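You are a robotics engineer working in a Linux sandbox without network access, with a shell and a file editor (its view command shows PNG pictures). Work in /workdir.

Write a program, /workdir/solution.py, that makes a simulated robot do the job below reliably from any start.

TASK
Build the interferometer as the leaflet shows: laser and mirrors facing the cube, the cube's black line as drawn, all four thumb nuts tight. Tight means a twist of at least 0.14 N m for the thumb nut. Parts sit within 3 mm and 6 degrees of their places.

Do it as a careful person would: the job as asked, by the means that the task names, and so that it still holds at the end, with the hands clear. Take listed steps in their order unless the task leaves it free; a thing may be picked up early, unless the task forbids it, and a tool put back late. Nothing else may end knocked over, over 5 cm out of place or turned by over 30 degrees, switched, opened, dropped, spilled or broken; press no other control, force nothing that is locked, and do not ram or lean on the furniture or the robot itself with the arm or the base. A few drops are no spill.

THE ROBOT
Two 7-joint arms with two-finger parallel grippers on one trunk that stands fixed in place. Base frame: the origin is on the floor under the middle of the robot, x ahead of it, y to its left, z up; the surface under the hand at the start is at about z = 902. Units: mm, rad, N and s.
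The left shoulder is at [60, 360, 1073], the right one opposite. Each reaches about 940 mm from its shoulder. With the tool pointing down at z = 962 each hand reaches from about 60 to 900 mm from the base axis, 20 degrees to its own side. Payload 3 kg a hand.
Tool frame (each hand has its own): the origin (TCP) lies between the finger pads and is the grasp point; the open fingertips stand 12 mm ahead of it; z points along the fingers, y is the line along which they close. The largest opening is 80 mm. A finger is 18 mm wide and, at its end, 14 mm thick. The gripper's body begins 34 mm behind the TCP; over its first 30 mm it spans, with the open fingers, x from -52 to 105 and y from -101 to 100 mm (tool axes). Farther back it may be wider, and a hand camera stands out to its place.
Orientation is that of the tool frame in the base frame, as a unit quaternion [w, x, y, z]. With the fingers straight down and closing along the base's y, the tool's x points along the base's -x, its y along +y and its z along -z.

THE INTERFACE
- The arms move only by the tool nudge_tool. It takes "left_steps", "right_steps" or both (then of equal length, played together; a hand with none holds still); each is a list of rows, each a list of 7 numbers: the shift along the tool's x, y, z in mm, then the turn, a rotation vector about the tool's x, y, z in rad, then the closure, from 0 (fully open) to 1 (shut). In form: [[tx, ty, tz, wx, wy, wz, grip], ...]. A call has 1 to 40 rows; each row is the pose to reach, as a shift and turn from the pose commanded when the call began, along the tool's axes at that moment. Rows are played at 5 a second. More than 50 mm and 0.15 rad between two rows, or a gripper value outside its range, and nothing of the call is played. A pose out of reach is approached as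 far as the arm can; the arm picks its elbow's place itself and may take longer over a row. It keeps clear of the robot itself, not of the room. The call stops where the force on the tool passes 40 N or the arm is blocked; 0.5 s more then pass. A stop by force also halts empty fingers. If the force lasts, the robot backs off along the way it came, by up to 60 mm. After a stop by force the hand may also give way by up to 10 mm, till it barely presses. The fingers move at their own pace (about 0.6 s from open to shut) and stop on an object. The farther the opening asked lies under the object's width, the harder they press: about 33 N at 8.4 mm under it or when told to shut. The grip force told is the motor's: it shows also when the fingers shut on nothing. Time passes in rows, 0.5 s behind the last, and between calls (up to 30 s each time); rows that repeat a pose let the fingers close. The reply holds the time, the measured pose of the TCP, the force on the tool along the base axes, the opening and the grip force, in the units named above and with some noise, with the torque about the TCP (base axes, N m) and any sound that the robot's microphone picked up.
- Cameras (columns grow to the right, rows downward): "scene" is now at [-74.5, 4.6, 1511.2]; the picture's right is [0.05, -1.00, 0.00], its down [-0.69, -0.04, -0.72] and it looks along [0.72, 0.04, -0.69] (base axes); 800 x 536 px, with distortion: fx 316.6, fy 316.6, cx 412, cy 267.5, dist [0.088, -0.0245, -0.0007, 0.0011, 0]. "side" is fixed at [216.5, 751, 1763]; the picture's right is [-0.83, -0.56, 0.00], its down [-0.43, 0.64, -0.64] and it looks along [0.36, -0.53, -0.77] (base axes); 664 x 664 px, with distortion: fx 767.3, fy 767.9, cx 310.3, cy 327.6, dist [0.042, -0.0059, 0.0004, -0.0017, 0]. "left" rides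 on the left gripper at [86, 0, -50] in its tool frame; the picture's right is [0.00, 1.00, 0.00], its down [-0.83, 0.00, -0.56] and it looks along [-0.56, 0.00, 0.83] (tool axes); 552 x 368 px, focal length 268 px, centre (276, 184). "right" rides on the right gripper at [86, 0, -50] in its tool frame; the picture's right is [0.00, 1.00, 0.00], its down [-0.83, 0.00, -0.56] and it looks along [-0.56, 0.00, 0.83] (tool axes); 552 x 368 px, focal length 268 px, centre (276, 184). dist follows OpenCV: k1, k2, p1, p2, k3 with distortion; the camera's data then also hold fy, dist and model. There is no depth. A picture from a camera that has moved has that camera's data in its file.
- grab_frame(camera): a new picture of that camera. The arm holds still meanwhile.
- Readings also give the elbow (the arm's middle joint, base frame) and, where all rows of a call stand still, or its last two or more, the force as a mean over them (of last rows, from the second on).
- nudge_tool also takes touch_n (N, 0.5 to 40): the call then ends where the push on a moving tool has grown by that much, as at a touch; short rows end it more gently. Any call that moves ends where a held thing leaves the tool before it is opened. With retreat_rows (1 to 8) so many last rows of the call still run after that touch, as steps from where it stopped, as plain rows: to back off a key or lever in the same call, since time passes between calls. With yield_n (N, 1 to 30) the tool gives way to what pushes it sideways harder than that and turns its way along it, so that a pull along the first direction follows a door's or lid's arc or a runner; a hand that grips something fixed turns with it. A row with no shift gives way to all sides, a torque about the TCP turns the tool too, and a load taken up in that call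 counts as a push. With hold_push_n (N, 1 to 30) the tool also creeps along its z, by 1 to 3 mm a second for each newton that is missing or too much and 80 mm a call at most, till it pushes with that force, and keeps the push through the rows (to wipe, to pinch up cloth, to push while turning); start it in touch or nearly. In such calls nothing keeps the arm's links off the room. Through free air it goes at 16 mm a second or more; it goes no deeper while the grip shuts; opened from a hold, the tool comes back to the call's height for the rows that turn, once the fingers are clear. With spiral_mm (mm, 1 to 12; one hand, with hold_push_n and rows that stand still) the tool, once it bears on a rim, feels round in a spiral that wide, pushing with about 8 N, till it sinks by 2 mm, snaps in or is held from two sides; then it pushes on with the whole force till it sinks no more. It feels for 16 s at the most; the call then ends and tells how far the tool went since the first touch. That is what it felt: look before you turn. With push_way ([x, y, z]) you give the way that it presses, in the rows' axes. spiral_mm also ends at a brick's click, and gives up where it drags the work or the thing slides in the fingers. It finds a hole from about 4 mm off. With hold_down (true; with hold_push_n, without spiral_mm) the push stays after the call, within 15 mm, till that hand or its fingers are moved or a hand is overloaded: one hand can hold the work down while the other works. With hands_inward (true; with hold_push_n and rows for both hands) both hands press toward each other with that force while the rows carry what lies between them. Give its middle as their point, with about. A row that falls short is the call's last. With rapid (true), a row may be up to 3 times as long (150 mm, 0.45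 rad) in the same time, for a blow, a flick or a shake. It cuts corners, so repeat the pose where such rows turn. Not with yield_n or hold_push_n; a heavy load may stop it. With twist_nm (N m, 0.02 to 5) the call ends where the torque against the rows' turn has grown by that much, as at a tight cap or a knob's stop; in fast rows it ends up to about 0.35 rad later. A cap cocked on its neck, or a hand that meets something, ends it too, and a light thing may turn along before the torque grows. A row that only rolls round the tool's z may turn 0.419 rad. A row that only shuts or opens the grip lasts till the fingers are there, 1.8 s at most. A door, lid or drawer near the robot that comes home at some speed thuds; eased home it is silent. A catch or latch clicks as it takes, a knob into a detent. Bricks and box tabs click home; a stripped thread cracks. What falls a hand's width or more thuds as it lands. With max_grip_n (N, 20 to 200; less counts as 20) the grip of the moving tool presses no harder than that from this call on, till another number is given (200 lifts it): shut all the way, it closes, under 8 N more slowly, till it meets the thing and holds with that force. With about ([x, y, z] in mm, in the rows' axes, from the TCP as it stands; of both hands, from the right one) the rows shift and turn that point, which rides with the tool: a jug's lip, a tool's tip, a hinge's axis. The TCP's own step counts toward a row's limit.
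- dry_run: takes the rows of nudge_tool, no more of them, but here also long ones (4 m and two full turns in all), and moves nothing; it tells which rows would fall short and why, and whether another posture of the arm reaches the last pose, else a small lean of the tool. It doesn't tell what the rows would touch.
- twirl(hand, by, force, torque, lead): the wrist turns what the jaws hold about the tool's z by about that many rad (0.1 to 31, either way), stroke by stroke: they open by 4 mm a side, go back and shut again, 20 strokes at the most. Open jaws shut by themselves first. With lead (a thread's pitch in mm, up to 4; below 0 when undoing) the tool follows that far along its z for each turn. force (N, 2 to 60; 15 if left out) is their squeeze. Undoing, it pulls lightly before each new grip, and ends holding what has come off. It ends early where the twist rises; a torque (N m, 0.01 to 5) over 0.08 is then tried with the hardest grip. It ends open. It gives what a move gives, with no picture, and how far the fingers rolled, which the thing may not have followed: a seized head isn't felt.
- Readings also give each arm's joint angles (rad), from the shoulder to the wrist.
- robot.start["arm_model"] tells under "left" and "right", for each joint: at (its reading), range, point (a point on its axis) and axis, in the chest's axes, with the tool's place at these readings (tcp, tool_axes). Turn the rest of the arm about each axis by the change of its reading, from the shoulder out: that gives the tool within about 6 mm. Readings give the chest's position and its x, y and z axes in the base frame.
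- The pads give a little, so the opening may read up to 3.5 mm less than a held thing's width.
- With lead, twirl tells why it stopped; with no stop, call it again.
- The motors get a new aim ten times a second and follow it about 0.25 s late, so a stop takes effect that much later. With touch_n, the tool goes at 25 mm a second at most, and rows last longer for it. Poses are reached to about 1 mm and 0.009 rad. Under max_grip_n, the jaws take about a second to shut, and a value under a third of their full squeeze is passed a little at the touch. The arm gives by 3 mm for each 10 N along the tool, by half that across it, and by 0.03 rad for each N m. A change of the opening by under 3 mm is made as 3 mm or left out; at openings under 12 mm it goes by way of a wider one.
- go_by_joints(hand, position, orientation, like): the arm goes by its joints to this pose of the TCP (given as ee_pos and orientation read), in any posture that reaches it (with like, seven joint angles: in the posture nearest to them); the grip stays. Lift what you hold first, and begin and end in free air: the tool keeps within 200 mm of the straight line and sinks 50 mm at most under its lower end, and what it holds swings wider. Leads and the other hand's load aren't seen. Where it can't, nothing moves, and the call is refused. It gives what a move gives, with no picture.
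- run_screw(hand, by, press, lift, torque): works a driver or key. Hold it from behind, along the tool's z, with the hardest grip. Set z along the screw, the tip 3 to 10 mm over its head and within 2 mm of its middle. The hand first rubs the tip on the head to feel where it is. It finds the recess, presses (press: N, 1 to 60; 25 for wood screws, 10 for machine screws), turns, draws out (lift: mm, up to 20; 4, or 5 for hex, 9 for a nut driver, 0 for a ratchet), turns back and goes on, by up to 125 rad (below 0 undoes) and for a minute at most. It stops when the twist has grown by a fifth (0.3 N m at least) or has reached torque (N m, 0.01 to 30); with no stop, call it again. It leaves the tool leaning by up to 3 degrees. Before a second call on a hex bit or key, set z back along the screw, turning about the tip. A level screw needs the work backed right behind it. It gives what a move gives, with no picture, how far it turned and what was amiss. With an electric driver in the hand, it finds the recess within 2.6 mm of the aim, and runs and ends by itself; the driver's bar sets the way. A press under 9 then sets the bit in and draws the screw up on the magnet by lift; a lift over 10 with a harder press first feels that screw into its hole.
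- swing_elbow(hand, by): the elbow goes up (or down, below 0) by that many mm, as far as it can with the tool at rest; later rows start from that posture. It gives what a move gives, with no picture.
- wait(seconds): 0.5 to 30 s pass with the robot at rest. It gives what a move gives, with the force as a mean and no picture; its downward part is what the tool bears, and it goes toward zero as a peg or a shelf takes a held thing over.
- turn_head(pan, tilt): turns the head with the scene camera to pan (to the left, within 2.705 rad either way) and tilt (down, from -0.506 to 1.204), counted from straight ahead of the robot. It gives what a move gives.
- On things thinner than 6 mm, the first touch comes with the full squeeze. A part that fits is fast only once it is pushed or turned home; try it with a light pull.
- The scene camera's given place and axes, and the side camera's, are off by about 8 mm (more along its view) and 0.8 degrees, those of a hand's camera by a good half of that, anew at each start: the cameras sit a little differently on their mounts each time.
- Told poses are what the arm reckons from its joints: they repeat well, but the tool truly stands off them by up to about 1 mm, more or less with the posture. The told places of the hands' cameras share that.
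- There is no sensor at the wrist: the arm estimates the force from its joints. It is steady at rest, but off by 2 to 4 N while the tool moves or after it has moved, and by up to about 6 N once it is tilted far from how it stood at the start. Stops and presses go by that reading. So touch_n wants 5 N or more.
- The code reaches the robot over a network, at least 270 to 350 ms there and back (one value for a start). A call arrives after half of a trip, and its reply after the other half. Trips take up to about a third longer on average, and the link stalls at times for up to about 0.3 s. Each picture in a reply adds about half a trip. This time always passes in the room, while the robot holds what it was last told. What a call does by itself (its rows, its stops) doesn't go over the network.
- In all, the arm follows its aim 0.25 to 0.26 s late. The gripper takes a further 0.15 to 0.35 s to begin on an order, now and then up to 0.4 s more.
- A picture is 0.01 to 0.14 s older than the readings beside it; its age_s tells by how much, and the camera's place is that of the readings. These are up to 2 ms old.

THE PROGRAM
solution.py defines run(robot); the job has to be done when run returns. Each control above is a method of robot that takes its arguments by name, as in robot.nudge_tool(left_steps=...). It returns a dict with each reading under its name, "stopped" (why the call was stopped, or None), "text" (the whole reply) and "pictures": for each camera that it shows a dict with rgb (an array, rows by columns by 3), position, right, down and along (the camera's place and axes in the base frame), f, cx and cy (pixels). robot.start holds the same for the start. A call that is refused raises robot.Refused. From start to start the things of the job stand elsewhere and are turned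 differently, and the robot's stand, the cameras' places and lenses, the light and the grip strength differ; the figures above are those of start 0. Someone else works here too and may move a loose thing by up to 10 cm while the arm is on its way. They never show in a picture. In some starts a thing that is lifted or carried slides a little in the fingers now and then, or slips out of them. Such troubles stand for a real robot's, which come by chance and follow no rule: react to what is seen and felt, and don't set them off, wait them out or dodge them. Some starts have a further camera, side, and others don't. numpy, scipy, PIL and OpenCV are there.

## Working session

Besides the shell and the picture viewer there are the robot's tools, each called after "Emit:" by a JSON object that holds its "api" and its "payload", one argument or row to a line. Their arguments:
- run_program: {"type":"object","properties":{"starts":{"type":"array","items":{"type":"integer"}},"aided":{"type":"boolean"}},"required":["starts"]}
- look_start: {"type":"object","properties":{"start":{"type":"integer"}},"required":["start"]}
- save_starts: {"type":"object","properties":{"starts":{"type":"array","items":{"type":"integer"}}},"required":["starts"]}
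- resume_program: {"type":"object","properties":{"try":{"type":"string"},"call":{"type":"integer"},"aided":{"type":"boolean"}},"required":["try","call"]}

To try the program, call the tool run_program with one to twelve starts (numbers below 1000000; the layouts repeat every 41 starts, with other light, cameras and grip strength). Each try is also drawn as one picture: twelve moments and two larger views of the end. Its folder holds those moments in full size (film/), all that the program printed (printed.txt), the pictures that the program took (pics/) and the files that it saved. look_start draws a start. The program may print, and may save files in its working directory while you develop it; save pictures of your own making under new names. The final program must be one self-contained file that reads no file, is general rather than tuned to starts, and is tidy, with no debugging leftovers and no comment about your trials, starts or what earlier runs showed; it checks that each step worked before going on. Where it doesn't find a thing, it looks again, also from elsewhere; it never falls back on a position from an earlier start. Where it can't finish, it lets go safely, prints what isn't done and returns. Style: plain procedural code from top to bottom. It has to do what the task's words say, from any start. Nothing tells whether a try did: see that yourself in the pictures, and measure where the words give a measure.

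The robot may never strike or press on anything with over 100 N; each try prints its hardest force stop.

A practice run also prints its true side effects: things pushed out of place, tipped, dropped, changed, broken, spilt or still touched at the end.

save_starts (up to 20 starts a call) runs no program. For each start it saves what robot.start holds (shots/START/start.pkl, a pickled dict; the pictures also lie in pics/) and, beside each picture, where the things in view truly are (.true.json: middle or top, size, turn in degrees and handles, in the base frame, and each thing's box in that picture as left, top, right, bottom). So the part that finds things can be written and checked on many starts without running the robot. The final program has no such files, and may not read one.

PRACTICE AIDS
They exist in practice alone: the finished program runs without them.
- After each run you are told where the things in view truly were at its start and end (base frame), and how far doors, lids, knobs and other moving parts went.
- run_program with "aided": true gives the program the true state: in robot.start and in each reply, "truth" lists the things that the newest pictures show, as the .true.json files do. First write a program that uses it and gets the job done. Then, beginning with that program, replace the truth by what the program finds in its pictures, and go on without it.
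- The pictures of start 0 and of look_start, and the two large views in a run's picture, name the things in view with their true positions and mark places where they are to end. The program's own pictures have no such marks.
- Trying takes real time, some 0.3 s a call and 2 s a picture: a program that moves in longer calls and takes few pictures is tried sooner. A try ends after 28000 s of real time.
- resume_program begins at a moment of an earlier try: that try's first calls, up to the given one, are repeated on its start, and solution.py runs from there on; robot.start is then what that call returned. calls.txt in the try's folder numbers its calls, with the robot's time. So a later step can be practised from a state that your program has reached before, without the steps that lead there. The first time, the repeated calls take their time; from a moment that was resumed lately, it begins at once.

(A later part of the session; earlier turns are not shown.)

```bash
cd /workdir; cat src/p8.py
```

```text
# Looking round

IN_FRONT = upright(620, 0, 902 - MAT_LEVEL)
PLATE_LOOKS = [((10, 25), 330, 0, -.4), ((10, 25), 280, -1.1, -.2), ((20, 25), 290, .8, -.1), ((0, 0), 210, -.4, .15),
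               ((-10, 40), 200, -1.7, -.4)]
BENCH_LOOKS = [(-220, 130), (-220, 400), (-30, 430), (-10, 260), (170, 290), (170, 450)]


def set_up(robot):
    start = robot.start
    world.update({'robot': robot, 'reading': dict(start), 'arm model': start['arm_model'], 'arms': {}, 'mount': {},
                  'chest': frame(np.transpose(start['chest axes']), start['chest position']), 'closure': dict.fromkeys(HANDS, 0.),
                  'plate': IN_FRONT, 'leaflet': IN_FRONT @ BEHIND_PLATE, 'rack': None, 'things': [],
                  'plan': None, 'carrying': None, 'failures': {hand: [] for hand in HANDS}})
    for hand in HANDS:
        places, axes, pose = skeleton(hand, np.array(start[hand + '_joint angles']))
        low, high = start['arm_model'][hand]['range'][6]
        world['arms'][hand] = (places[0], -np.sign(pose[:3, 2] @ axes[6]) * (low + high) / 2, (high - low) / 2)
        world['mount'][hand] = inv(tool(hand)) @ told_camera(start['pictures'][hand])


def find_plate():
    """Find the plate roughly with the head's camera, turning the head if it isn't seen clearly."""
    pictures = [world['robot'].start['pictures']['scene']]
    for pan in (0., .4, -.4, 0.):
        score, pose = guess_plate([make_view(picture, told_camera(picture)) for picture in pictures], IN_FRONT, 260)
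        note('scene', score)  # DEV
        if score > .5:
            world.update(plate=pose, leaflet=pose @ BEHIND_PLATE)
            return
        command('turn_head', pan=pan, tilt=.8)
        pictures.append(command('grab_frame', camera='scene')['pictures']['scene'])
    raise LookupError('the base plate is not to be seen')


def calibrate(hand, first):
    """Look at the plate from several sides. The first hand measures its height, the second takes that as known."""
    views = []
    for swerve in (0, .4, -.4):
        for (x, y), distance, yaw, pitch in PLATE_LOOKS:
            views += look(hand, carry(world['plate'], [x, y, 0]), distance, side_of(hand) * yaw + swerve, pitch)
        if first:
            world['plate'] = guess_plate(views, world['plate'], 48)[1]
        support = fit_plate(hand, views, 15. if first else .1)
        note('plate', hand, support, tw(world['plate']))  # DEV
        if support > .7:
            return views
    raise RuntimeError(f'the {hand} camera does not make out the plate')


def survey(hand):
    views = []
    for x, y in BENCH_LOOKS:
        place = carry(world['plate'], [x, 25 + side_of(hand) * y, 0])
        views += look(hand, place, 290, -.5 * azimuth(hand, place), -.3)
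    return views


def take_stock():
    """Find the plate, calibrate both hand cameras on it, and find the leaflet and the parts."""
    world.update(rack=None, things=[])
    find_plate()
    views = []
    hands = sorted(HANDS, key=lambda hand: norm(world['plate'][:3, 3] - world['arms'][hand][0]))
    for hand in hands:
        views += calibrate(hand, hand == hands[0]) + survey(hand)
    fit_leaflet(views)
    for kind, *_ in STEPS:
        slot = RACK_SLOTS[kind][len(missing(kind))] if kind in RACK_SLOTS else None
        world['things'].append(dict(kind=kind, model=MODELS[kind], slot=slot, tight=False))
        forget(world['things'][-1], world['plate'][:3, 3])
    identify(views)
    return True


def look_for(thing):
    """Search for a lost thing round its last place, with one hand and then with the other, and then everywhere."""
    views, place = [], thing['last place']
    for hand in sorted(HANDS, key=lambda hand: norm(place - world['arms'][hand][0])):
        for distance, yaw in ((240, -1.2), (240, 1.2), (330, 0)):
            views += look(hand, place, distance, yaw)
        review(views, place)
        search_target(thing, views)
        identify(views, place)
        if thing['pose'] is not None:
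            break
    else:
        identify(views + survey('left') + survey('right'), place)
    thing['sought'] = True


# Taking and placing

def lower(hand, level, pace=1.5, touch=8.):
    """Go straight down to a level until the hand meets something. Returns the level reached."""
    way = level - tool(hand)[2, 3]
    stopped = shift(hand, np.linspace(0, way * UP, int(abs(way) / pace) + 2)[1:], touch_n=touch)
    if stopped: note('   lower', stopped[:170], tool(hand)[2, 3] - level, world['reading'][hand + '_ft_force'])  # DEV
    reached = tool(hand)[2, 3]
    if not stopped and reached > level + 1.2:
        shift(hand, [(reached - level) * UP])
    return reached


def settle(hand, goal, point):
    """Bring a point that rides with the tool more exactly over its place than a single move does."""
    play(hand, path(hand, tool(hand), goal))
    for attempt in range(15):
        miss = carry(goal - tool(hand), point) * [1, 1, 0]
        miss *= abs(miss) > .2
        if not miss.any():
            break
        shift(hand, [2 * np.sign(miss), .7 * miss, .7 * miss])


def refit(thing, pose, views, reaches=(8, 5, 3, 2), **spreads):
    """Fit a thing to close views. Returns the share of its edges that match, and its pose."""
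    result = fit([loose_body(thing['model'], pose, **spreads)], views, reaches, surroundings(thing), wobble=STEADY)
    keep('fit', views[-1], [(thing['model'], result['poses'][0])])  # DEV
    note('  fit', world['n'], result['support'][0], result['seen'][0], tw(inv(pose) @ result['poses'][0]))  # DEV
    return result['support'][0], views[-1]['camera'] @ inv(result['cameras'][-1]) @ result['poses'][0]


def lose(thing, place):
    forget(thing, place)
    raise RuntimeError(f'the {thing["kind"]} is not where it should be')


def fit_held(thing, held, view, pivot, spreads):
    """Fit a held thing to a view from its own hand. Returns the share of its edges that match, and its pose in the tool."""
    result = fit([(thing['model'], view['tool'] @ held, pivot, np.array(spreads))], [view], (10, 6, 4, 3, 2),
                 surroundings(thing), wobble=FIXED)
    note('  held', opening(view['hand']), result['support'][0], result['seen'][0], tw(inv(view['tool']) @ result['poses'][0] @ inv(thing['held'])))  # DEV
    return result['support'][0], inv(view['tool']) @ result['poses'][0]


def grasp_pose(plan, pose):
    grasp = pose @ plan['hold']
    return about(grasp[:3, 3], plan['skew']) @ grasp


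def take(plan):
    """Pick a thing up and measure how it sits in the fingers."""
    hand, thing, hold = plan['hand'], plan['thing'], plan['hold']
    park(other_hand(hand))
    if world['closure'][hand] > 0:
        set_jaws(hand, 80)
    grasp = grasp_pose(plan, plan['start'])
    travel(hand, raised(grasp, max(60, world['plate'][2, 3] + 85 - grasp[2, 3])))
    arrange_elbow(hand, path(hand, tool(hand), grasp))
    views = [snapshot(hand)]
    support, pose = refit(thing, plan['start'], views, (10, 6, 4, 3, 2), rise=.7)
    if support < .55:
        lose(thing, grasp[:3, 3])
    thing['pose'] = pose
    grasp, gap = grasp_pose(plan, pose), min(plan['width'] + OPEN_TO_TAKE, 80)
    set_jaws(hand, gap)
    play(hand, [raised(grasp, tool(hand)[2, 3] - grasp[2, 3] - 5)])
    if lower(hand, grasp[2, 3], 3.) > grasp[2, 3] + 2:
        lose(thing, grasp[:3, 3])
    support, pose = refit(thing, pose, views + [snapshot(hand)], (5, 3, 2, 2), rise=1.)
    set_jaws(hand, 0)
    if not -4 < opening(hand) - plan['width'] < 2:
        set_jaws(hand, gap)
        lose(thing, grasp[:3, 3])
    thing.update(pose=None, slot=None, held=twist_to_frame(frame_to_twist(inv(tool(hand)) @ grasp_pose(plan, pose)) * [1, 0, 1, 0, 1, 0]) @ inv(hold))
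    world['carrying'] = plan
    view = snapshot(hand)
    level = view['tool'] @ frame(turn([0, np.arctan2(view['tool'][2, 0], view['tool'][2, 2]), 0]))
    thing['support'], thing['held'] = fit_held(thing, thing['held'], view, level, [.8, .4, .15, .007, .015, .007])
    keep('held', view, [(thing['model'], view['tool'] @ thing['held'])])  # DEV
    lifts = np.arange(25, 101, 15)
    free = clearance(height_maps(), [raised(tool(hand) @ thing['held'], lift) for lift in lifts], thing['model']['edges'][:, :3]) > 0
    if STRESS: world['drop in'] = world['dice'].integers(1, 38) if world['dice'].random() < STRESS / (1 + 2 * thing.get('drops', 0)) else None  # DEV
    go_up(hand, lifts[free.argmax()])


def check_hold(hand, thing):
    """Take a picture of the held thing and follow it if it has slid in the fingers. Returns the view."""
    view, model = snapshot(hand), thing['model']
    support, held = fit_held(thing, thing['held'], view, view['tool'], [.4, .3, .4, .007, .015, .007])
    change = frame_to_twist(held @ inv(thing['held']))
    if support < .8 * thing['support'] or norm(change[:3]) > .8 or norm(change[3:]) > .03:
        shifts = grid(np.arange(-6, 7), [0], np.arange(-3, 4)).reshape(-1, 3)
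        tries = []
        for sunk, angle in itertools.product(np.arange(0, 43, 6), np.arange(-.6, .61, .06)):
            pose = raised(view['tool'] @ frame(turn([0, angle, 0])) @ thing['held'], -sunk)
            scores = edge_scores(model, pose, shifts @ view['tool'][:3, :3].T, [view], surroundings(thing))
            tries.append((scores.max(), frame(EYE, shifts[scores.argmax()]) @ inv(view['tool']) @ pose))
        guesses = [thing['held']] + [guess for _, guess in sorted(tries, key=lambda item: -item[0])[:6]]
        fits = [fit_held(thing, guess, view, view['tool'], [3, .3, 3, .01, .1, .01]) for guess in guesses]
        support, held = max(fits + [(support + .04, held)], key=lambda item: item[0])
        keep('slid', view, [(thing['model'], view['tool'] @ held)])  # DEV
        note('  SLID', world['n'], support, tw(held @ inv(thing['held'])))  # DEV
    if support < .4:
        raise RuntimeError(f'the {thing["kind"]} has shifted in the fingers')
    thing.update(held=held, support=support)
    return view


def sight_target(views, target, base, load=()):
    """Where the arm has to take a place on the plate to be, judged from the plate and the parts on it."""
    placed = [thing for thing in world['things'] if thing['step'] is not None]
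    bodies = [(PLATE, world['plate'], world['plate'], FIXED)] + [loose_body(thing['model'], thing['pose'], .4, .1, .003) for thing in placed]
    views = [dict(view, screens=view['screens'] + [(thing['model'], view['tool'] @ thing['held']) for thing in load]) for view in views]
    result = fit(bodies, views, (6, 4, 3, 2), wobble=STEADY, mount=spread(.8, .8, .002, .002))
    error = views[-1]['camera'] @ inv(result['cameras'][-1])
    t0 = target  # DEV
    for thing, pose in zip(placed, result['poses'][1:]):
        if thing['step'] == base:
            target = pose @ inv(thing['pose']) @ target
    keep('above', views[-1], [(b[0], error @ p) for b, p in zip(bodies, result['poses'])] + [(t['model'], views[-1]['tool'] @ t['held']) for t in load])  # DEV
    note('  target', world['n'], result['support'][0], result['seen'][0], (error @ t0 - t0)[:3, 3], tw(inv(t0) @ target))  # DEV
    return error @ target


def insert(plan, depth, base):
    """Lower the held thing into its place. Returns that place as the arm reckons it, and the gap left under the thing."""
    hand, thing = plan['hand'], plan['thing']
    travel(hand, raised(plan['end'], depth + 45) @ inv(thing['held']), thing)
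    arrange_elbow(hand, path(hand, tool(hand), plan['end'] @ inv(thing['held'])))
    views = [check_hold(hand, thing)]
    play(hand, path(hand, tool(hand), raised(plan['end'], depth + 7) @ inv(thing['held']), 12.))
    views.append(check_hold(hand, thing))
    target = sight_target(views, plan['end'], base, [thing])
    goal = target @ inv(thing['held'])
    settle(hand, raised(goal, depth + 3), carry(thing['held'], thing['model'].get('meets', [0, 0, 0])))
    gap = lower(hand, goal[2, 3] - 3) - goal[2, 3]
    if gap > thing['model'].get('thread', 0) + 2.5:
        before = tool(hand)  # DEV
        reply = command('nudge_tool', **{hand + '_steps': [[0.] * 6 + [1.]] * 2}, hold_push_n=8., spiral_mm=3., push_way=(-tool(hand)[2, :3]).tolist())
        note('  SPIRAL', gap, reply['stopped'], reply['text'].split('head pan')[-1][20:], (inv(before) @ tool(hand))[:3, 3], tw(inv(target) @ tool(hand) @ thing['held']))  # DEV
        gap = lower(hand, goal[2, 3] - 3) - goal[2, 3]
    note('  gap', gap, world['reading'][hand + '_ft_force'])  # DEV
    return target, gap


def let_go(plan, pose):
    """Open the fingers, rise, and look where the thing stands. Returns its pose."""
    hand, thing = plan['hand'], plan['thing']
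    thing.update(pose=pose, held=None)
    world['carrying'] = None
    world['drop in'] = None  # DEV
    set_jaws(hand, plan['width'] + OPEN_TO_LEAVE)
    go_up(hand, 60)
    set_jaws(hand, 80)
    support, thing['pose'] = refit(thing, pose, [snapshot(hand)], rise=1.)
    if support < .5:
        lose(thing, pose[:3, 3])
    return thing['pose']


def set_down(plan):
    hand, thing = plan['hand'], plan['thing']
    goal = tipped(thing['model'], plan['end'], (plan['end'] @ inv(thing['held']))[None], plan['lean'])[0][0]
    travel(hand, raised(goal, 45), thing)
    lower(hand, goal[2, 3] - 4, 2.5)
    let_go(plan, plan['end'])


def sits_at(model, pose, target):
    """Whether a part's pose looks like the target. A nut may still stand on top of its thread."""
    miss, thread = frame_to_twist(inv(target) @ pose), model.get('thread', 0)
    miss[2] -= np.clip(miss[2], -3, thread)
    twist = 0 if thread else wrap(yaw_of(inv(target) @ pose), 2 * np.pi / model['turns'])
    return norm(miss[:3]) < 2.5 and norm([*swing(target[:3, 2], pose[:3, 2]), twist]) < (.12 if thread else .07)


def put(plan, number):
    """Put the held thing into its place on the plate and check that it sits there."""
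    thing, (_, _, depth, base) = plan['thing'], STEPS[number]
    thread = thing['model'].get('thread', 0)
    for _ in range(3):
        target, gap = insert(plan, depth, base)
        if gap < thread + 2.5:
            break
        go_up(plan['hand'], depth + 15 - gap)
    else:
        raise RuntimeError(f'the {thing["kind"]} does not go into its place')
    if not sits_at(thing['model'], let_go(plan, raised(target, thread)), target):
        raise RuntimeError(f'the {thing["kind"]} does not sit right')
    thing.update(pose=raised(plan['end'], thread), step=number)


# Screwing the nuts, whose thread has a pitch of 1 mm

TIGHT, NUT_OPENING = .14, 32


def plan_strokes(nut, seat):
    """The hand, first tool pose and length of the strokes that turn a nut clockwise."""
    maps, step = height_maps(nut), .1
    best = (0, None, None, 0)
    for hand, tilt in itertools.product(HANDS, np.arange(-.5, .51, .1)):
        hold = tool_pose([0, 0, 19], 0, [0, tilt, 0]) @ upright(0, 0, -3)
        poses = np.array([seat @ upright(0, 0, 0, -step * k) @ hold for k in range(90)])
        roll, room = posture(hand, poses)
        free = (room > 3) & (posture(hand, raised(poses, 60))[1] > 0) & (clearance(maps, poses, hand_points(34)) >= 3)
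        for first in range(63):
            length = step * (np.append(free[first:first + 25], False).argmin() - 1)
            score = length - 3 * abs(tilt) - .05 * abs(roll[first] + length / 2) + .001 * room[first]
            if length > .3 and score + 9 > best[0]:
                best = (score + 9, hand, poses[first], length)
    return best[1:]


def stroke(hand, start, stud, angle):
    """Let go of a nut, turn back, grip it and turn it clockwise by an angle."""
    world['closure'][hand] = 1 - NUT_OPENING / 80
    stopped = play(hand, [tool(hand), *path(hand, tool(hand), start)])
    world['closure'][hand] = 1.
    if stopped or play(hand, [about(stud, -part) @ tool(hand) for part in np.linspace(0, angle, int(angle / .14) + 2)]):
        raise RuntimeError('the hand met something while turning a nut')
    if abs(opening(hand) - 21) > 3:
        raise RuntimeError('the nut is not between the fingers')


def bears_twist(hand, start, angle):
    """Tighten a nut with the wrist's own torque limit. Returns whether the twist rose to that limit."""
    set_jaws(hand, NUT_OPENING)
    play(hand, path(hand, tool(hand), start))
    reply = command('twirl', hand=hand, by=angle, force=33., torque=TIGHT + .06)
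    note('  twirl', reply['stopped'], opening(hand), tw(inv(start) @ tool(hand)), reply.get('sound', ''))  # DEV
    set_jaws(hand, NUT_OPENING)
    return 'rose to the torque' in (reply['stopped'] or '')


def screw(nut, seat):
    """Run a nut down its stud, tighten it, and check its twist and its height."""
    hand, start, length = plan_strokes(nut, seat)
    if hand is None:
        raise RuntimeError('there is no room to turn the nut')
    note('  strokes', hand, length, np.degrees(np.arccos(-start[2, 2])))  # DEV
    park(other_hand(hand))
    travel(hand, raised(start, 50))
    arrange_elbow(hand, [start] + [about(seat[:3, 3], -angle) @ start for angle in np.arange(0, length, .2)])
    error = sight_target([snapshot(hand)], seat, None) @ inv(seat)
    start, stud = error @ start, (error @ seat)[:3, 3]
    set_jaws(hand, NUT_OPENING)
    play(hand, [raised(start, 45)])
    if lower(hand, start[2, 3], 3.) > start[2, 3] + 3:
        raise RuntimeError('the fingers do not get round the nut')
    for _ in range(int(2 * np.pi * (nut['pose'][2, 3] - seat[2, 3] + .3) / length) + 1):
        stroke(hand, start, stud, length)
    for _ in range(4):
        tight = bears_twist(hand, start, min(length, .5))
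        if tight:
            break
        stroke(hand, start, stud, length)
    set_jaws(hand, NUT_OPENING)
    go_up(hand, 60)
    set_jaws(hand, 80)
    pose = refit(nut, error @ seat, [snapshot(hand)], shift=.2, rise=3.)[1]
    height = pose[2, 3] - stud[2]
    nut.update(pose=raised(seat, np.clip(height, .5, 6)), tight=tight and height < 1.5)
    if not nut['tight']:
        raise RuntimeError('the nut is not tight yet')
    nut['pose'] = seat


# The job

def recover():
    """After a mishap, set down what is still held, open the fingers and bring the hands up."""
    plan, world['carrying'] = world['carrying'], None
    if plan:
        hand, thing = plan['hand'], plan['thing']
        set_jaws(hand, 0)
        if opening(hand) > EMPTY:
            world['carrying'] = plan
            set_down(plan_set_down(plan))
        else:
            forget(thing, tool(hand)[:3, 3])
    for hand in HANDS:
        height = tool(hand)[2, 3] - world['plate'][2, 3]
        if world['closure'][hand] == 1:
            set_jaws(hand, opening(hand) + OPEN_TO_LEAVE)
        if height < 125:
            go_up(hand, 130 - height)


def work_on(number):
    """Do the next thing that a step of the leaflet needs. Returns whether the step is done."""
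    kind, target = STEPS[number][0], world['plate'] @ STEPS[number][1]
    thing = placed(number)
    if STRESS and thing: thing['tight'] = True  # DEV
    if thing is None or (kind == 'thumb nut' and not thing['tight']): save_world(number)  # DEV
    if thing:
        if kind == 'thumb nut' and not thing['tight']:
            screw(thing, target)
        return True
    for thing in world['things']:
        if thing['pose'] is None and (thing['kind'] == kind or not thing['sought']):
            look_for(thing)
    for thing in world['things']:
        if thing['kind'] == kind and thing['pose'] is not None and sits_at(thing['model'], thing['pose'], target):
            thing.update(pose=raised(target, thing['model'].get('thread', 0)), step=number)
            return False
    plan = world['plan'] = plan_step(kind, target)
    note(number, plan['thing']['kind'], plan['hand'], plan['final'], plan['cost'], plan['width'], plan['hold'][:3, 3], 'tilts', np.degrees([np.arccos(-(plan[k] @ plan['hold'])[2, 2]) for k in ('start', 'end')]).round(), plan['lean'] or '', plan['skew'] or '')  # DEV
    take(plan)
    if plan['final']:
        put(plan, number)
    else:
        set_down(plan)
    world['plan'] = None
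    return False


def inspect():
    """Look over the finished work and forget the parts that aren't in their places."""
    hand = min(HANDS, key=lambda hand: norm(world['plate'][:3, 3] - world['arms'][hand][0]))
    views = []
    for (x, y), yaw in (((0, 100), -1.2), ((0, 100), 1.2), ((30, -30), 1.2), ((30, -30), -1.2), ((20, 20), 0)):
        views += look(hand, carry(world['plate'], [x, y, 25]), 260, yaw)
    things = list(world['things'])
    bodies = [loose_body(thing['model'], thing['pose'], 1.5, 1.5, .02) for thing in things]
    result = fit(bodies + [(PLATE, world['plate'], world['plate'], FIXED)], views, (4, 3, 2, 2), mount=spread(.8, .8, .002, .002))
    keep('end', dict(views[-1], camera=result['cameras'][-1]), [(b[0], p) for b, p in zip(bodies, result['poses'])])  # DEV
    note('inspect', result['support'], result['seen'], np.array([norm((t['pose'] - p)[:3, 3]) for t, p in zip(things, result['poses'])]))  # DEV
    for thing, pose, support in zip(things, result['poses'], result['support']):
        if support < .3 or not sits_at(thing['model'], pose, thing['pose']):
            print(f'The {thing["kind"]} of step {thing["step"] + 1} has left its place.')
            forget(thing, thing['pose'][:3, 3])
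    return True


def retire():
    for hand in HANDS:
        park(hand)
    return True


def persist(action, *arguments):
    """Repeat an action until it is done, recovering from each mishap. Returns whether it got done."""
    patience, troubled = 20, False
    while patience > 0:
        patience -= 1
        try:
            if troubled:
                recover()
            troubled = False
            if action(*arguments):
                return True
        except (RuntimeError, LookupError, world['robot'].Refused) as trouble:
            print(f'Trouble: {trouble}.')
            if type(trouble) in (KeyError, IndexError): raise  # DEV
            note(f'TROUBLE {arguments}: {trouble}', world['calls'], tw(inv(world['plate']) @ tool('left'))[:3], tw(inv(world['plate']) @ tool('right'))[:3])  # DEV
            plan, world['plan'], troubled = world['plan'], None, True
            patience -= 7 * isinstance(trouble, LookupError)
            if plan:
                stuck = world['carrying'] and opening(plan['hand']) > EMPTY
                world['failures'][plan['hand']].append(plan['end' if stuck else 'start'] @ plan['hold'])
    return False


def undone():
    """What is left of the job, in words."""
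    left = []
    for number, (kind, *_) in enumerate(STEPS):
        if placed(number) is None:
            left.append(f'step {number + 1}, the {kind}, is not in its place')
        elif kind == 'thumb nut' and not placed(number)['tight']:
            left.append(f'step {number + 1}, the {kind}, is not tight')
    return left


def build():
    if STRESS:  # DEV
        for number, (kind, _, _, base) in enumerate(STEPS):  # DEV
            base = {2: 0, 3: 1, 10: 9, 11: 10, 12: 10}.get(number, base)  # DEV
            if (base is None or placed(base)) and not persist(work_on, number): note('FAILED', number); persist(lambda: recover() or True)  # DEV
        return  # DEV
    for _ in range(3):
        if not all(persist(work_on, number) for number in range(len(STEPS))) or not persist(inspect) or not undone():
            return


def run(robot):
    set_up(robot)
    world['dice'] = np.random.default_rng(int(abs(robot.start['left_ee_pos'][0] * 1000 + robot.start['right_ee_pos'][1] * 77)) + SEED)  # DEV
    if persist(take_stock):
        build()
    persist(lambda: recover() or retire())
    print('Not done: ' + '; '.join(undone()) + '.' if undone() else 'The interferometer is built.')
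```

```bash
cd /workdir; cat src/dev_tools.py src/tail_stress.py; cat dev/edit.py dev/lg.sh dev/t12.py dev/t14.py dev/t16.py dev/fake.py dev/replay.py dev/mk.py; ls runs | tail -30; ls shots
```

```text
np.set_printoptions(precision=2, suppress=True, linewidth=200)
def note(*a):
    with open('log.txt', 'a') as f:
        print(*[round(float(x), 2) if isinstance(x, (float, np.floating)) else x for x in a], file=f)
def tw(pose):
    return (frame_to_twist(pose) * [1, 1, 1, 57.3, 57.3, 57.3]).round(1)
def keep(tag, view, items=()):
    im = cv2.resize((255 * (view['rgb'][..., ::-1] / 255.) ** .7).astype(np.uint8), None, fx=2, fy=2, interpolation=cv2.INTER_CUBIC)
    for m, X in items:
        rows = visible_edges(m, X, view, [(a, b) for a, b in items if b is not X])
        for q in (project(view, carry(inv(view['camera']) @ X, rows[:, :3])) + .5) * 2 - .5:
            im[int(round(q[1])), int(round(q[0]))] = (0, 255, 0)
    world['n'] = world.get('n', 0) + 1
    cv2.imwrite(f"k{world['n']:03d}_{tag}.jpg", im, [cv2.IMWRITE_JPEG_QUALITY, 93])
import pickle
def save_world(tag):
    w = {k: v for k, v in world.items() if k not in ('robot', 'things', 'reading', 'carrying')}
    w['things'] = [{k: v for k, v in t.items() if k != 'model'} for t in world['things']]
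    pickle.dump(w, open(f"w{world.get('calls', 0):04d}_{tag}.pkl", 'wb'))
def load_world(robot, path):
    w = pickle.load(open(path, 'rb'))
    for t in w['things']: t['model'] = MODELS[t['kind']]
    world.update(w, robot=robot, reading=dict(robot.start), carrying=None)

STRESS, SEED = 0., 0
def stress(hand, rows):
    if world['carrying'] and world.get('drop in') is not None:
        if world['drop in'] < len(rows):
            k, world['drop in'] = world['drop in'], None
            thing = world['carrying']['thing']; thing['drops'] = thing.get('drops', 0) + 1
            rows = rows[:k + 1]; rows.append(rows[-1][:6] + [max(0., 1 - (opening(hand) + 8) / 80)])
            note('  DROP', thing['kind'], k)
        else:
            world['drop in'] -= len(rows)
    return rows
STRESS, SEED = .75, 1
import re
def sub(p, a, b):
    p='/workdir/src/'+p+'.py'; s=open(p).read(); assert s.count(a)==1, (p, a, s.count(a)); open(p,'w').write(s.replace(a,b))
def swap(p, name, new):
    p='/workdir/src/'+p+'.py'; s=open(p).read()
    i=s.index('\ndef %s('%name)+1; j=re.search(r'\n\n\n(?=\S)|\n*\Z', s[i:]).start()+i
    open(p,'w').write(s[:i]+new.strip('\n')+s[j:])
#!/bin/bash
# the log of a try from the first step on, without the routine lines and the uneventful steps
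python3 - "$1" <<'P'
import sys,re
L=open(f'/workdir/runs/{sys.argv[1]}/log.txt').read().split('\n'); L=L[next((i for i,l in enumerate(L) if l.startswith('0 ')),0):]
L=[re.sub(r'(\d)\.\d\d?(?=[ \]])|(\d)\.(?=[ \]])',lambda m:m.group(0),re.sub(' +',' ',l)).replace('slipped out of the fingers','SLIP').replace('is not where it should be','LOST') for l in L if not re.match(r'  (held|fit|target|gap|strokes|twirl the|review|ways| lower)',l)]
out=[]
for i,l in enumerate(L):
    plain=re.match(r'\d+ .* True',l) and (i+1<len(L) and re.match(r'\d+ |inspect|$',L[i+1])) and not (i and L[i-1].startswith((' found','TROU')))
    if l.startswith(' SPIRAL'): l=' SPIRAL '+l.split()[1]
    if l.startswith('inspect') or l.startswith(' DROP') or plain or not l: continue
    l=l[:140]
    if out and re.sub(r'[\d.\- ]','',l)==re.sub(r'[\d.\- ]','',out[-1]): continue
    out.append(l)
print(*out,sep='\n')
P
from fake import *
import time
def move(h,g): follow(h,path(h,tool(h),g))
for n in map(int,sys.argv[1:]):
    r=prepare(n); t0=time.time(); out=[]; Z=[]
    try:
        for h in HANDS:
            for (x,y),d,yaw,p in PLATE_LOOKS:
                park(other_hand(h)); travel(h,viewpoint(h,carry(world['plate'],[x,y,0]),d,side_of(h)*yaw,p,height_maps())[1])
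            for x,y in BENCH_LOOKS:
                pl=carry(world['plate'],[x,25+side_of(h)*y,0]); travel(h,viewpoint(h,pl,290,-.5*azimuth(h,pl),-.3,height_maps())[1])
    except RuntimeError as e: out.append(f'SURVEY {e}')
    j0=r.joints
    for number,(kind,place,depth,base) in enumerate(STEPS):
        for attempt in range(4):
            try: plan=plan_step(kind,world['plate']@place)
            except LookupError:
                out.append(f'{number} INF'); t=[t for t in world['things'] if t['kind']==kind and t['step'] is None][0]; t.update(pose=world['plate']@place,step=number); break
            h,t,H=plan['hand'],plan['thing'],plan['hold']
            if t['kind']!=kind or plan['skew']: out.append((t['kind'],plan['skew']))
            tl=np.degrees([np.arccos(-(plan[k]@H)[2,2]) for k in('start','end')])
            if not plan['final'] or (number!=6 and tl[1]>18): out.append('%d%s%s c%.1f %d/%d'%(number,h[0],'' if plan['final'] else '*',plan['cost'],*tl.round()))
            try:
                park(other_hand(h)); set_jaws(h,80); g=grasp_pose(plan,plan['start']); travel(h,raised(g,max(60,997-g[2,3]))); set_jaws(h,plan['width']+14); move(h,g); set_jaws(h,plan['width'])
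                t['held']=inv(H); move(h,raised(g,25)); r.z=[]; travel(h,raised(plan['end'],depth*plan['final']+45)@H,t); Z.append((len(r.z),int(np.mean(r.z)-g[2,3]))); move(h,plan['end']@H); t['pose']=plan['end']; move(h,raised(tool(h),60))
            except RuntimeError as e: out.append(f'{number} {e}'); t['pose']=plan['end']
            if plan['final']: t['step']=number; break
    print(n,PL[n],'%ds calls %d joints %d+%d bad %d'%(time.time()-t0,r.calls,j0,r.joints-j0,r.bad),out,Z,flush=True)
"""planning for toppled parts"""
from fake import *
import time
n=int(sys.argv[1]); rng=np.random.default_rng(n)
r=prepare(n)
for number,(kind,place,depth,base) in enumerate(STEPS):
    t=[t for t in world['things'] if t['kind']==kind and t['step'] is None][0]; m=t['model']; out=[]; t0=time.time()
    if str(number) in sys.argv[2:]:
      for rest in rests(m)[1:]:
        spots=free_spots(m,height_maps(t),carry(world['plate'],[rng.uniform(-150,100),rng.uniform(-300,300),0]))
        t['pose']=resting(m,turn([0,0,rng.uniform(0,6.28)])@rest,spots[0]); o='[%s]'%np.round(rest[2],1)
        for attempt in range(5):
            for u in world['things']:
                if u is not t and u['kind']==kind: u['kind']='x'
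            try: plan=plan_step(kind,world['plate']@place); H=plan['hold']
            except RuntimeError: o+=' INF'; plan=dict(cost=0); break
            finally:
                for u in world['things']:
                    if u['kind']=='x': u['kind']=kind
            if plan['thing'] is not t or plan['skew']: o+=' (%s %s)'%(plan['thing']['kind'],plan['skew'])
            tl=np.degrees([np.arccos(-(plan[k]@H)[2,2]) for k in('start','end')])
            o+=' %d/%d%s'%(*tl.round(),'!' if plan['final'] else 'L' if plan['lean'] else '')
            plan['thing']['pose']=plan['end']
            if plan['final']: break
        out.append(o)
      print(kind,round(time.time()-t0),*out,flush=True)
    t.update(pose=world['plate']@place,step=number)
"""replay a search for a lost thing: run, world pickle's call, number of views"""
from replay import *
import sys,time
def case(name,call,count):
    d,files,ws=open_run(name); load([w for w in ws if f'/w{call:04d}' in w][0])
    V=[view_of(f) for c,f in sorted(files.items()) if c>call][:count]
    lost=[t for t in world['things'] if t['pose'] is None]
    return V,lost
if __name__=='__main__':
    V,lost=case(sys.argv[1],int(sys.argv[2]),int(sys.argv[3])); t=lost[0]; m=t['model']; place=t['last place']
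    print([u['kind'] for u in lost], carry(inv(world['plate']),place))
    blobs=sorted(find_blobs(V,surroundings()),key=lambda b: norm(b[1]-place)/150-b[0])[:12]; best=[]
    for h,p,sh in blobs[:5]:
        t0=time.time(); s,X=search(m,p,nearest_views(V,p),rests(m),surroundings(),len(sys.argv)>4)
        print(round(h,2),carry(inv(world['plate']),p).round(),round(sh[m['colour']],2),is_taken(p+grid([0],[0],[3,8])[0,0]),round(s,2),X is not None and (tw(inv(world['plate'])@X),X[2,:3]),round(time.time()-t0,1)); best.append((s,X,p))
    s,X,p=max(best,key=lambda b:b[0]); ims=[]
    for v in nearest_views(V,p):
        q=project(v,carry(inv(v['camera']),carry(X,m['middle']))).astype(int); im=overlay(v,[(m,X)],3)
        im=cv2.copyMakeBorder(im,200,200,200,200,0); ims.append(im[3*q[1]:3*q[1]+400,3*q[0]:3*q[0]+400])
    mont(ims,4,'/workdir/v/a.png')
"""kinematic stand-in for planner tests"""
from data import *
import core
class Fake:
    class Refused(Exception): pass
    def __init__(s,n):
        s.start=pickle.load(open(f'/workdir/shots/{n}/start.pkl','rb')); s.calls=0; s.joints=0
        s.q={h:np.array(s.start[h+'_joint angles']) for h in HANDS}; s.w={h:80. for h in HANDS}; s.bad=0; s.z=[]
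    def read(s):
        r={'stopped':None,'text':''}
        for h in HANDS:
            T=skeleton(h,s.q[h])[2]; x,y,z,w=Rotation.from_matrix(T[:3,:3]).as_quat()
            r.update({h+'_ee_pos':T[:3,3],h+'_orientation':[w,x,y,z],h+'_width':s.w[h],h+'_joint angles':s.q[h].copy()})
        return r
    def nudge_tool(s,**a):
        s.calls+=1
        for h in HANDS:
            if h+'_steps' in a:
                base=tool(h); prev=np.zeros(6)
                for row in a[h+'_steps']:
                    row=np.array(row); assert norm(row[:3]-prev[:3])<=50 and Rotation.from_matrix(turn(row[3:6])@turn(prev[3:6]).T).magnitude()<=.15; prev=row
                    s.q[h]=joints_for(h,s.q[h],base@twist_to_frame(row[:6]))[0]; s.w[h]=80*(1-row[6]); s.z.append((base@twist_to_frame(row[:6]))[2,3]); s.bad+=not arm_is_free(h,s.q[h])
        return s.read()
    def go_by_joints(s,hand,position,orientation,like):
        s.joints+=1; s.q[hand]=np.array(like); return s.read()
def prepare(n):
    r=Fake(n); set_up(r); T=truth(n)
    world['plate']=upright(*PL[n],912); world['leaflet']=world['plate']@BEHIND_PLATE
    for kind,*_ in STEPS:
        world['things'].append(dict(kind=kind,model=MODELS[kind],slot=None,tight=False)); forget(world['things'][-1],world['plate'][:3,3])
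    for k,X,tilt in true_things(n):
        m=missing(k)
        if m: m[0]['pose']=X
        if k=='lens cell': world['rack']=X@upright(55,0,-4)
    return r
G=pickle.load(open('/workdir/dev/guess.pkl','rb'))
PL={n:(585+50*round((g[0,3]-585)/50),-37+50*round((g[1,3]+37)/50)) for n,g in G.items()}
PL={n:(min(x,685),y) for n,(x,y) in PL.items()}
import os
for n in PL:
    if os.path.exists(f'/tmp/plate{n}.pkl'): PL[n]=pickle.load(open(f'/tmp/plate{n}.pkl','rb'))
"""views of a try, rebuilt from its pictures"""
from data import *
import core, glob, json, re, os
class R: pass
def open_run(name):
    d=glob.glob(f'/workdir/runs/{name}')[0]; n=int(d.split('start')[1])%41
    grabs=[int(l.split()[0]) for l in open(d+'/calls.txt') if 'grab_frame' in l]
    files=sorted((f for f in glob.glob(d+'/pics/*.png') if not os.path.basename(f).startswith('000')),key=lambda f:int(os.path.basename(f).split('_')[0]))
    assert len(files)==len(grabs),(len(files),len(grabs))
    return d,dict(zip(grabs,files)),sorted(glob.glob(d+'/w*.pkl'))
def load(p):
    r=R(); r.start={}; load_world(r,p)
TOLD=frame(np.array([[0,1,0],[-.829,0,-.559],[-.559,0,.829]]).T,(86,0,-50))
def view_of(f,width=80):
    pic=json.load(open(f[:-3]+'json')); pic['rgb']=cv2.imread(f)[...,::-1]; hand=f.split('_')[-1][:-4]
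    pose=told_camera(pic)@inv(world['told'][hand] if 'told' in world else TOLD)
    return make_view(pic,pose@world['mount'][hand],[(finger_model(width),pose)],hand=hand,tool=pose)
import sys,glob,cv2,numpy as np
from mont import mont
d=glob.glob(f'/workdir/runs/{sys.argv[1]}')[0]; z=float(sys.argv[2]); cols=int(sys.argv[3]); ims=[]
for k in sys.argv[4:]:
    f=glob.glob(f'{d}/k{int(k):03d}_*')[0]; im=cv2.imread(f)
    if z<0: im=im[int(im.shape[0]*.25):, int(im.shape[1]*.22):int(im.shape[1]*.78)]
    im=cv2.resize(im,None,fx=abs(z),fy=abs(z),interpolation=cv2.INTER_AREA); cv2.putText(im,f.split('/')[-1][:-4],(5,18),0,.6,(0,255,255),2); ims.append(im)
mont(ims,cols,'/workdir/v/a.png')
009_start13
009_start14
009_start2
009_start20
009_start28
009_start29
009_start3
009_start5
009_start7
009_start9
010_start0
011_start0
012_start0
013_start0
014_start0
015_start0
016_start0
017_start1
018_start1
019_start1
020_start0
020_start1
020_start2
020_start3
021_start0
021_start2
021_start3
021_start5
022_start6
022_start8
0
1
10
11
12
13
14
15
16
17
18
19
2
20
21
22
23
24
25
26
27
28
29
3
4
5
6
7
8
9
```

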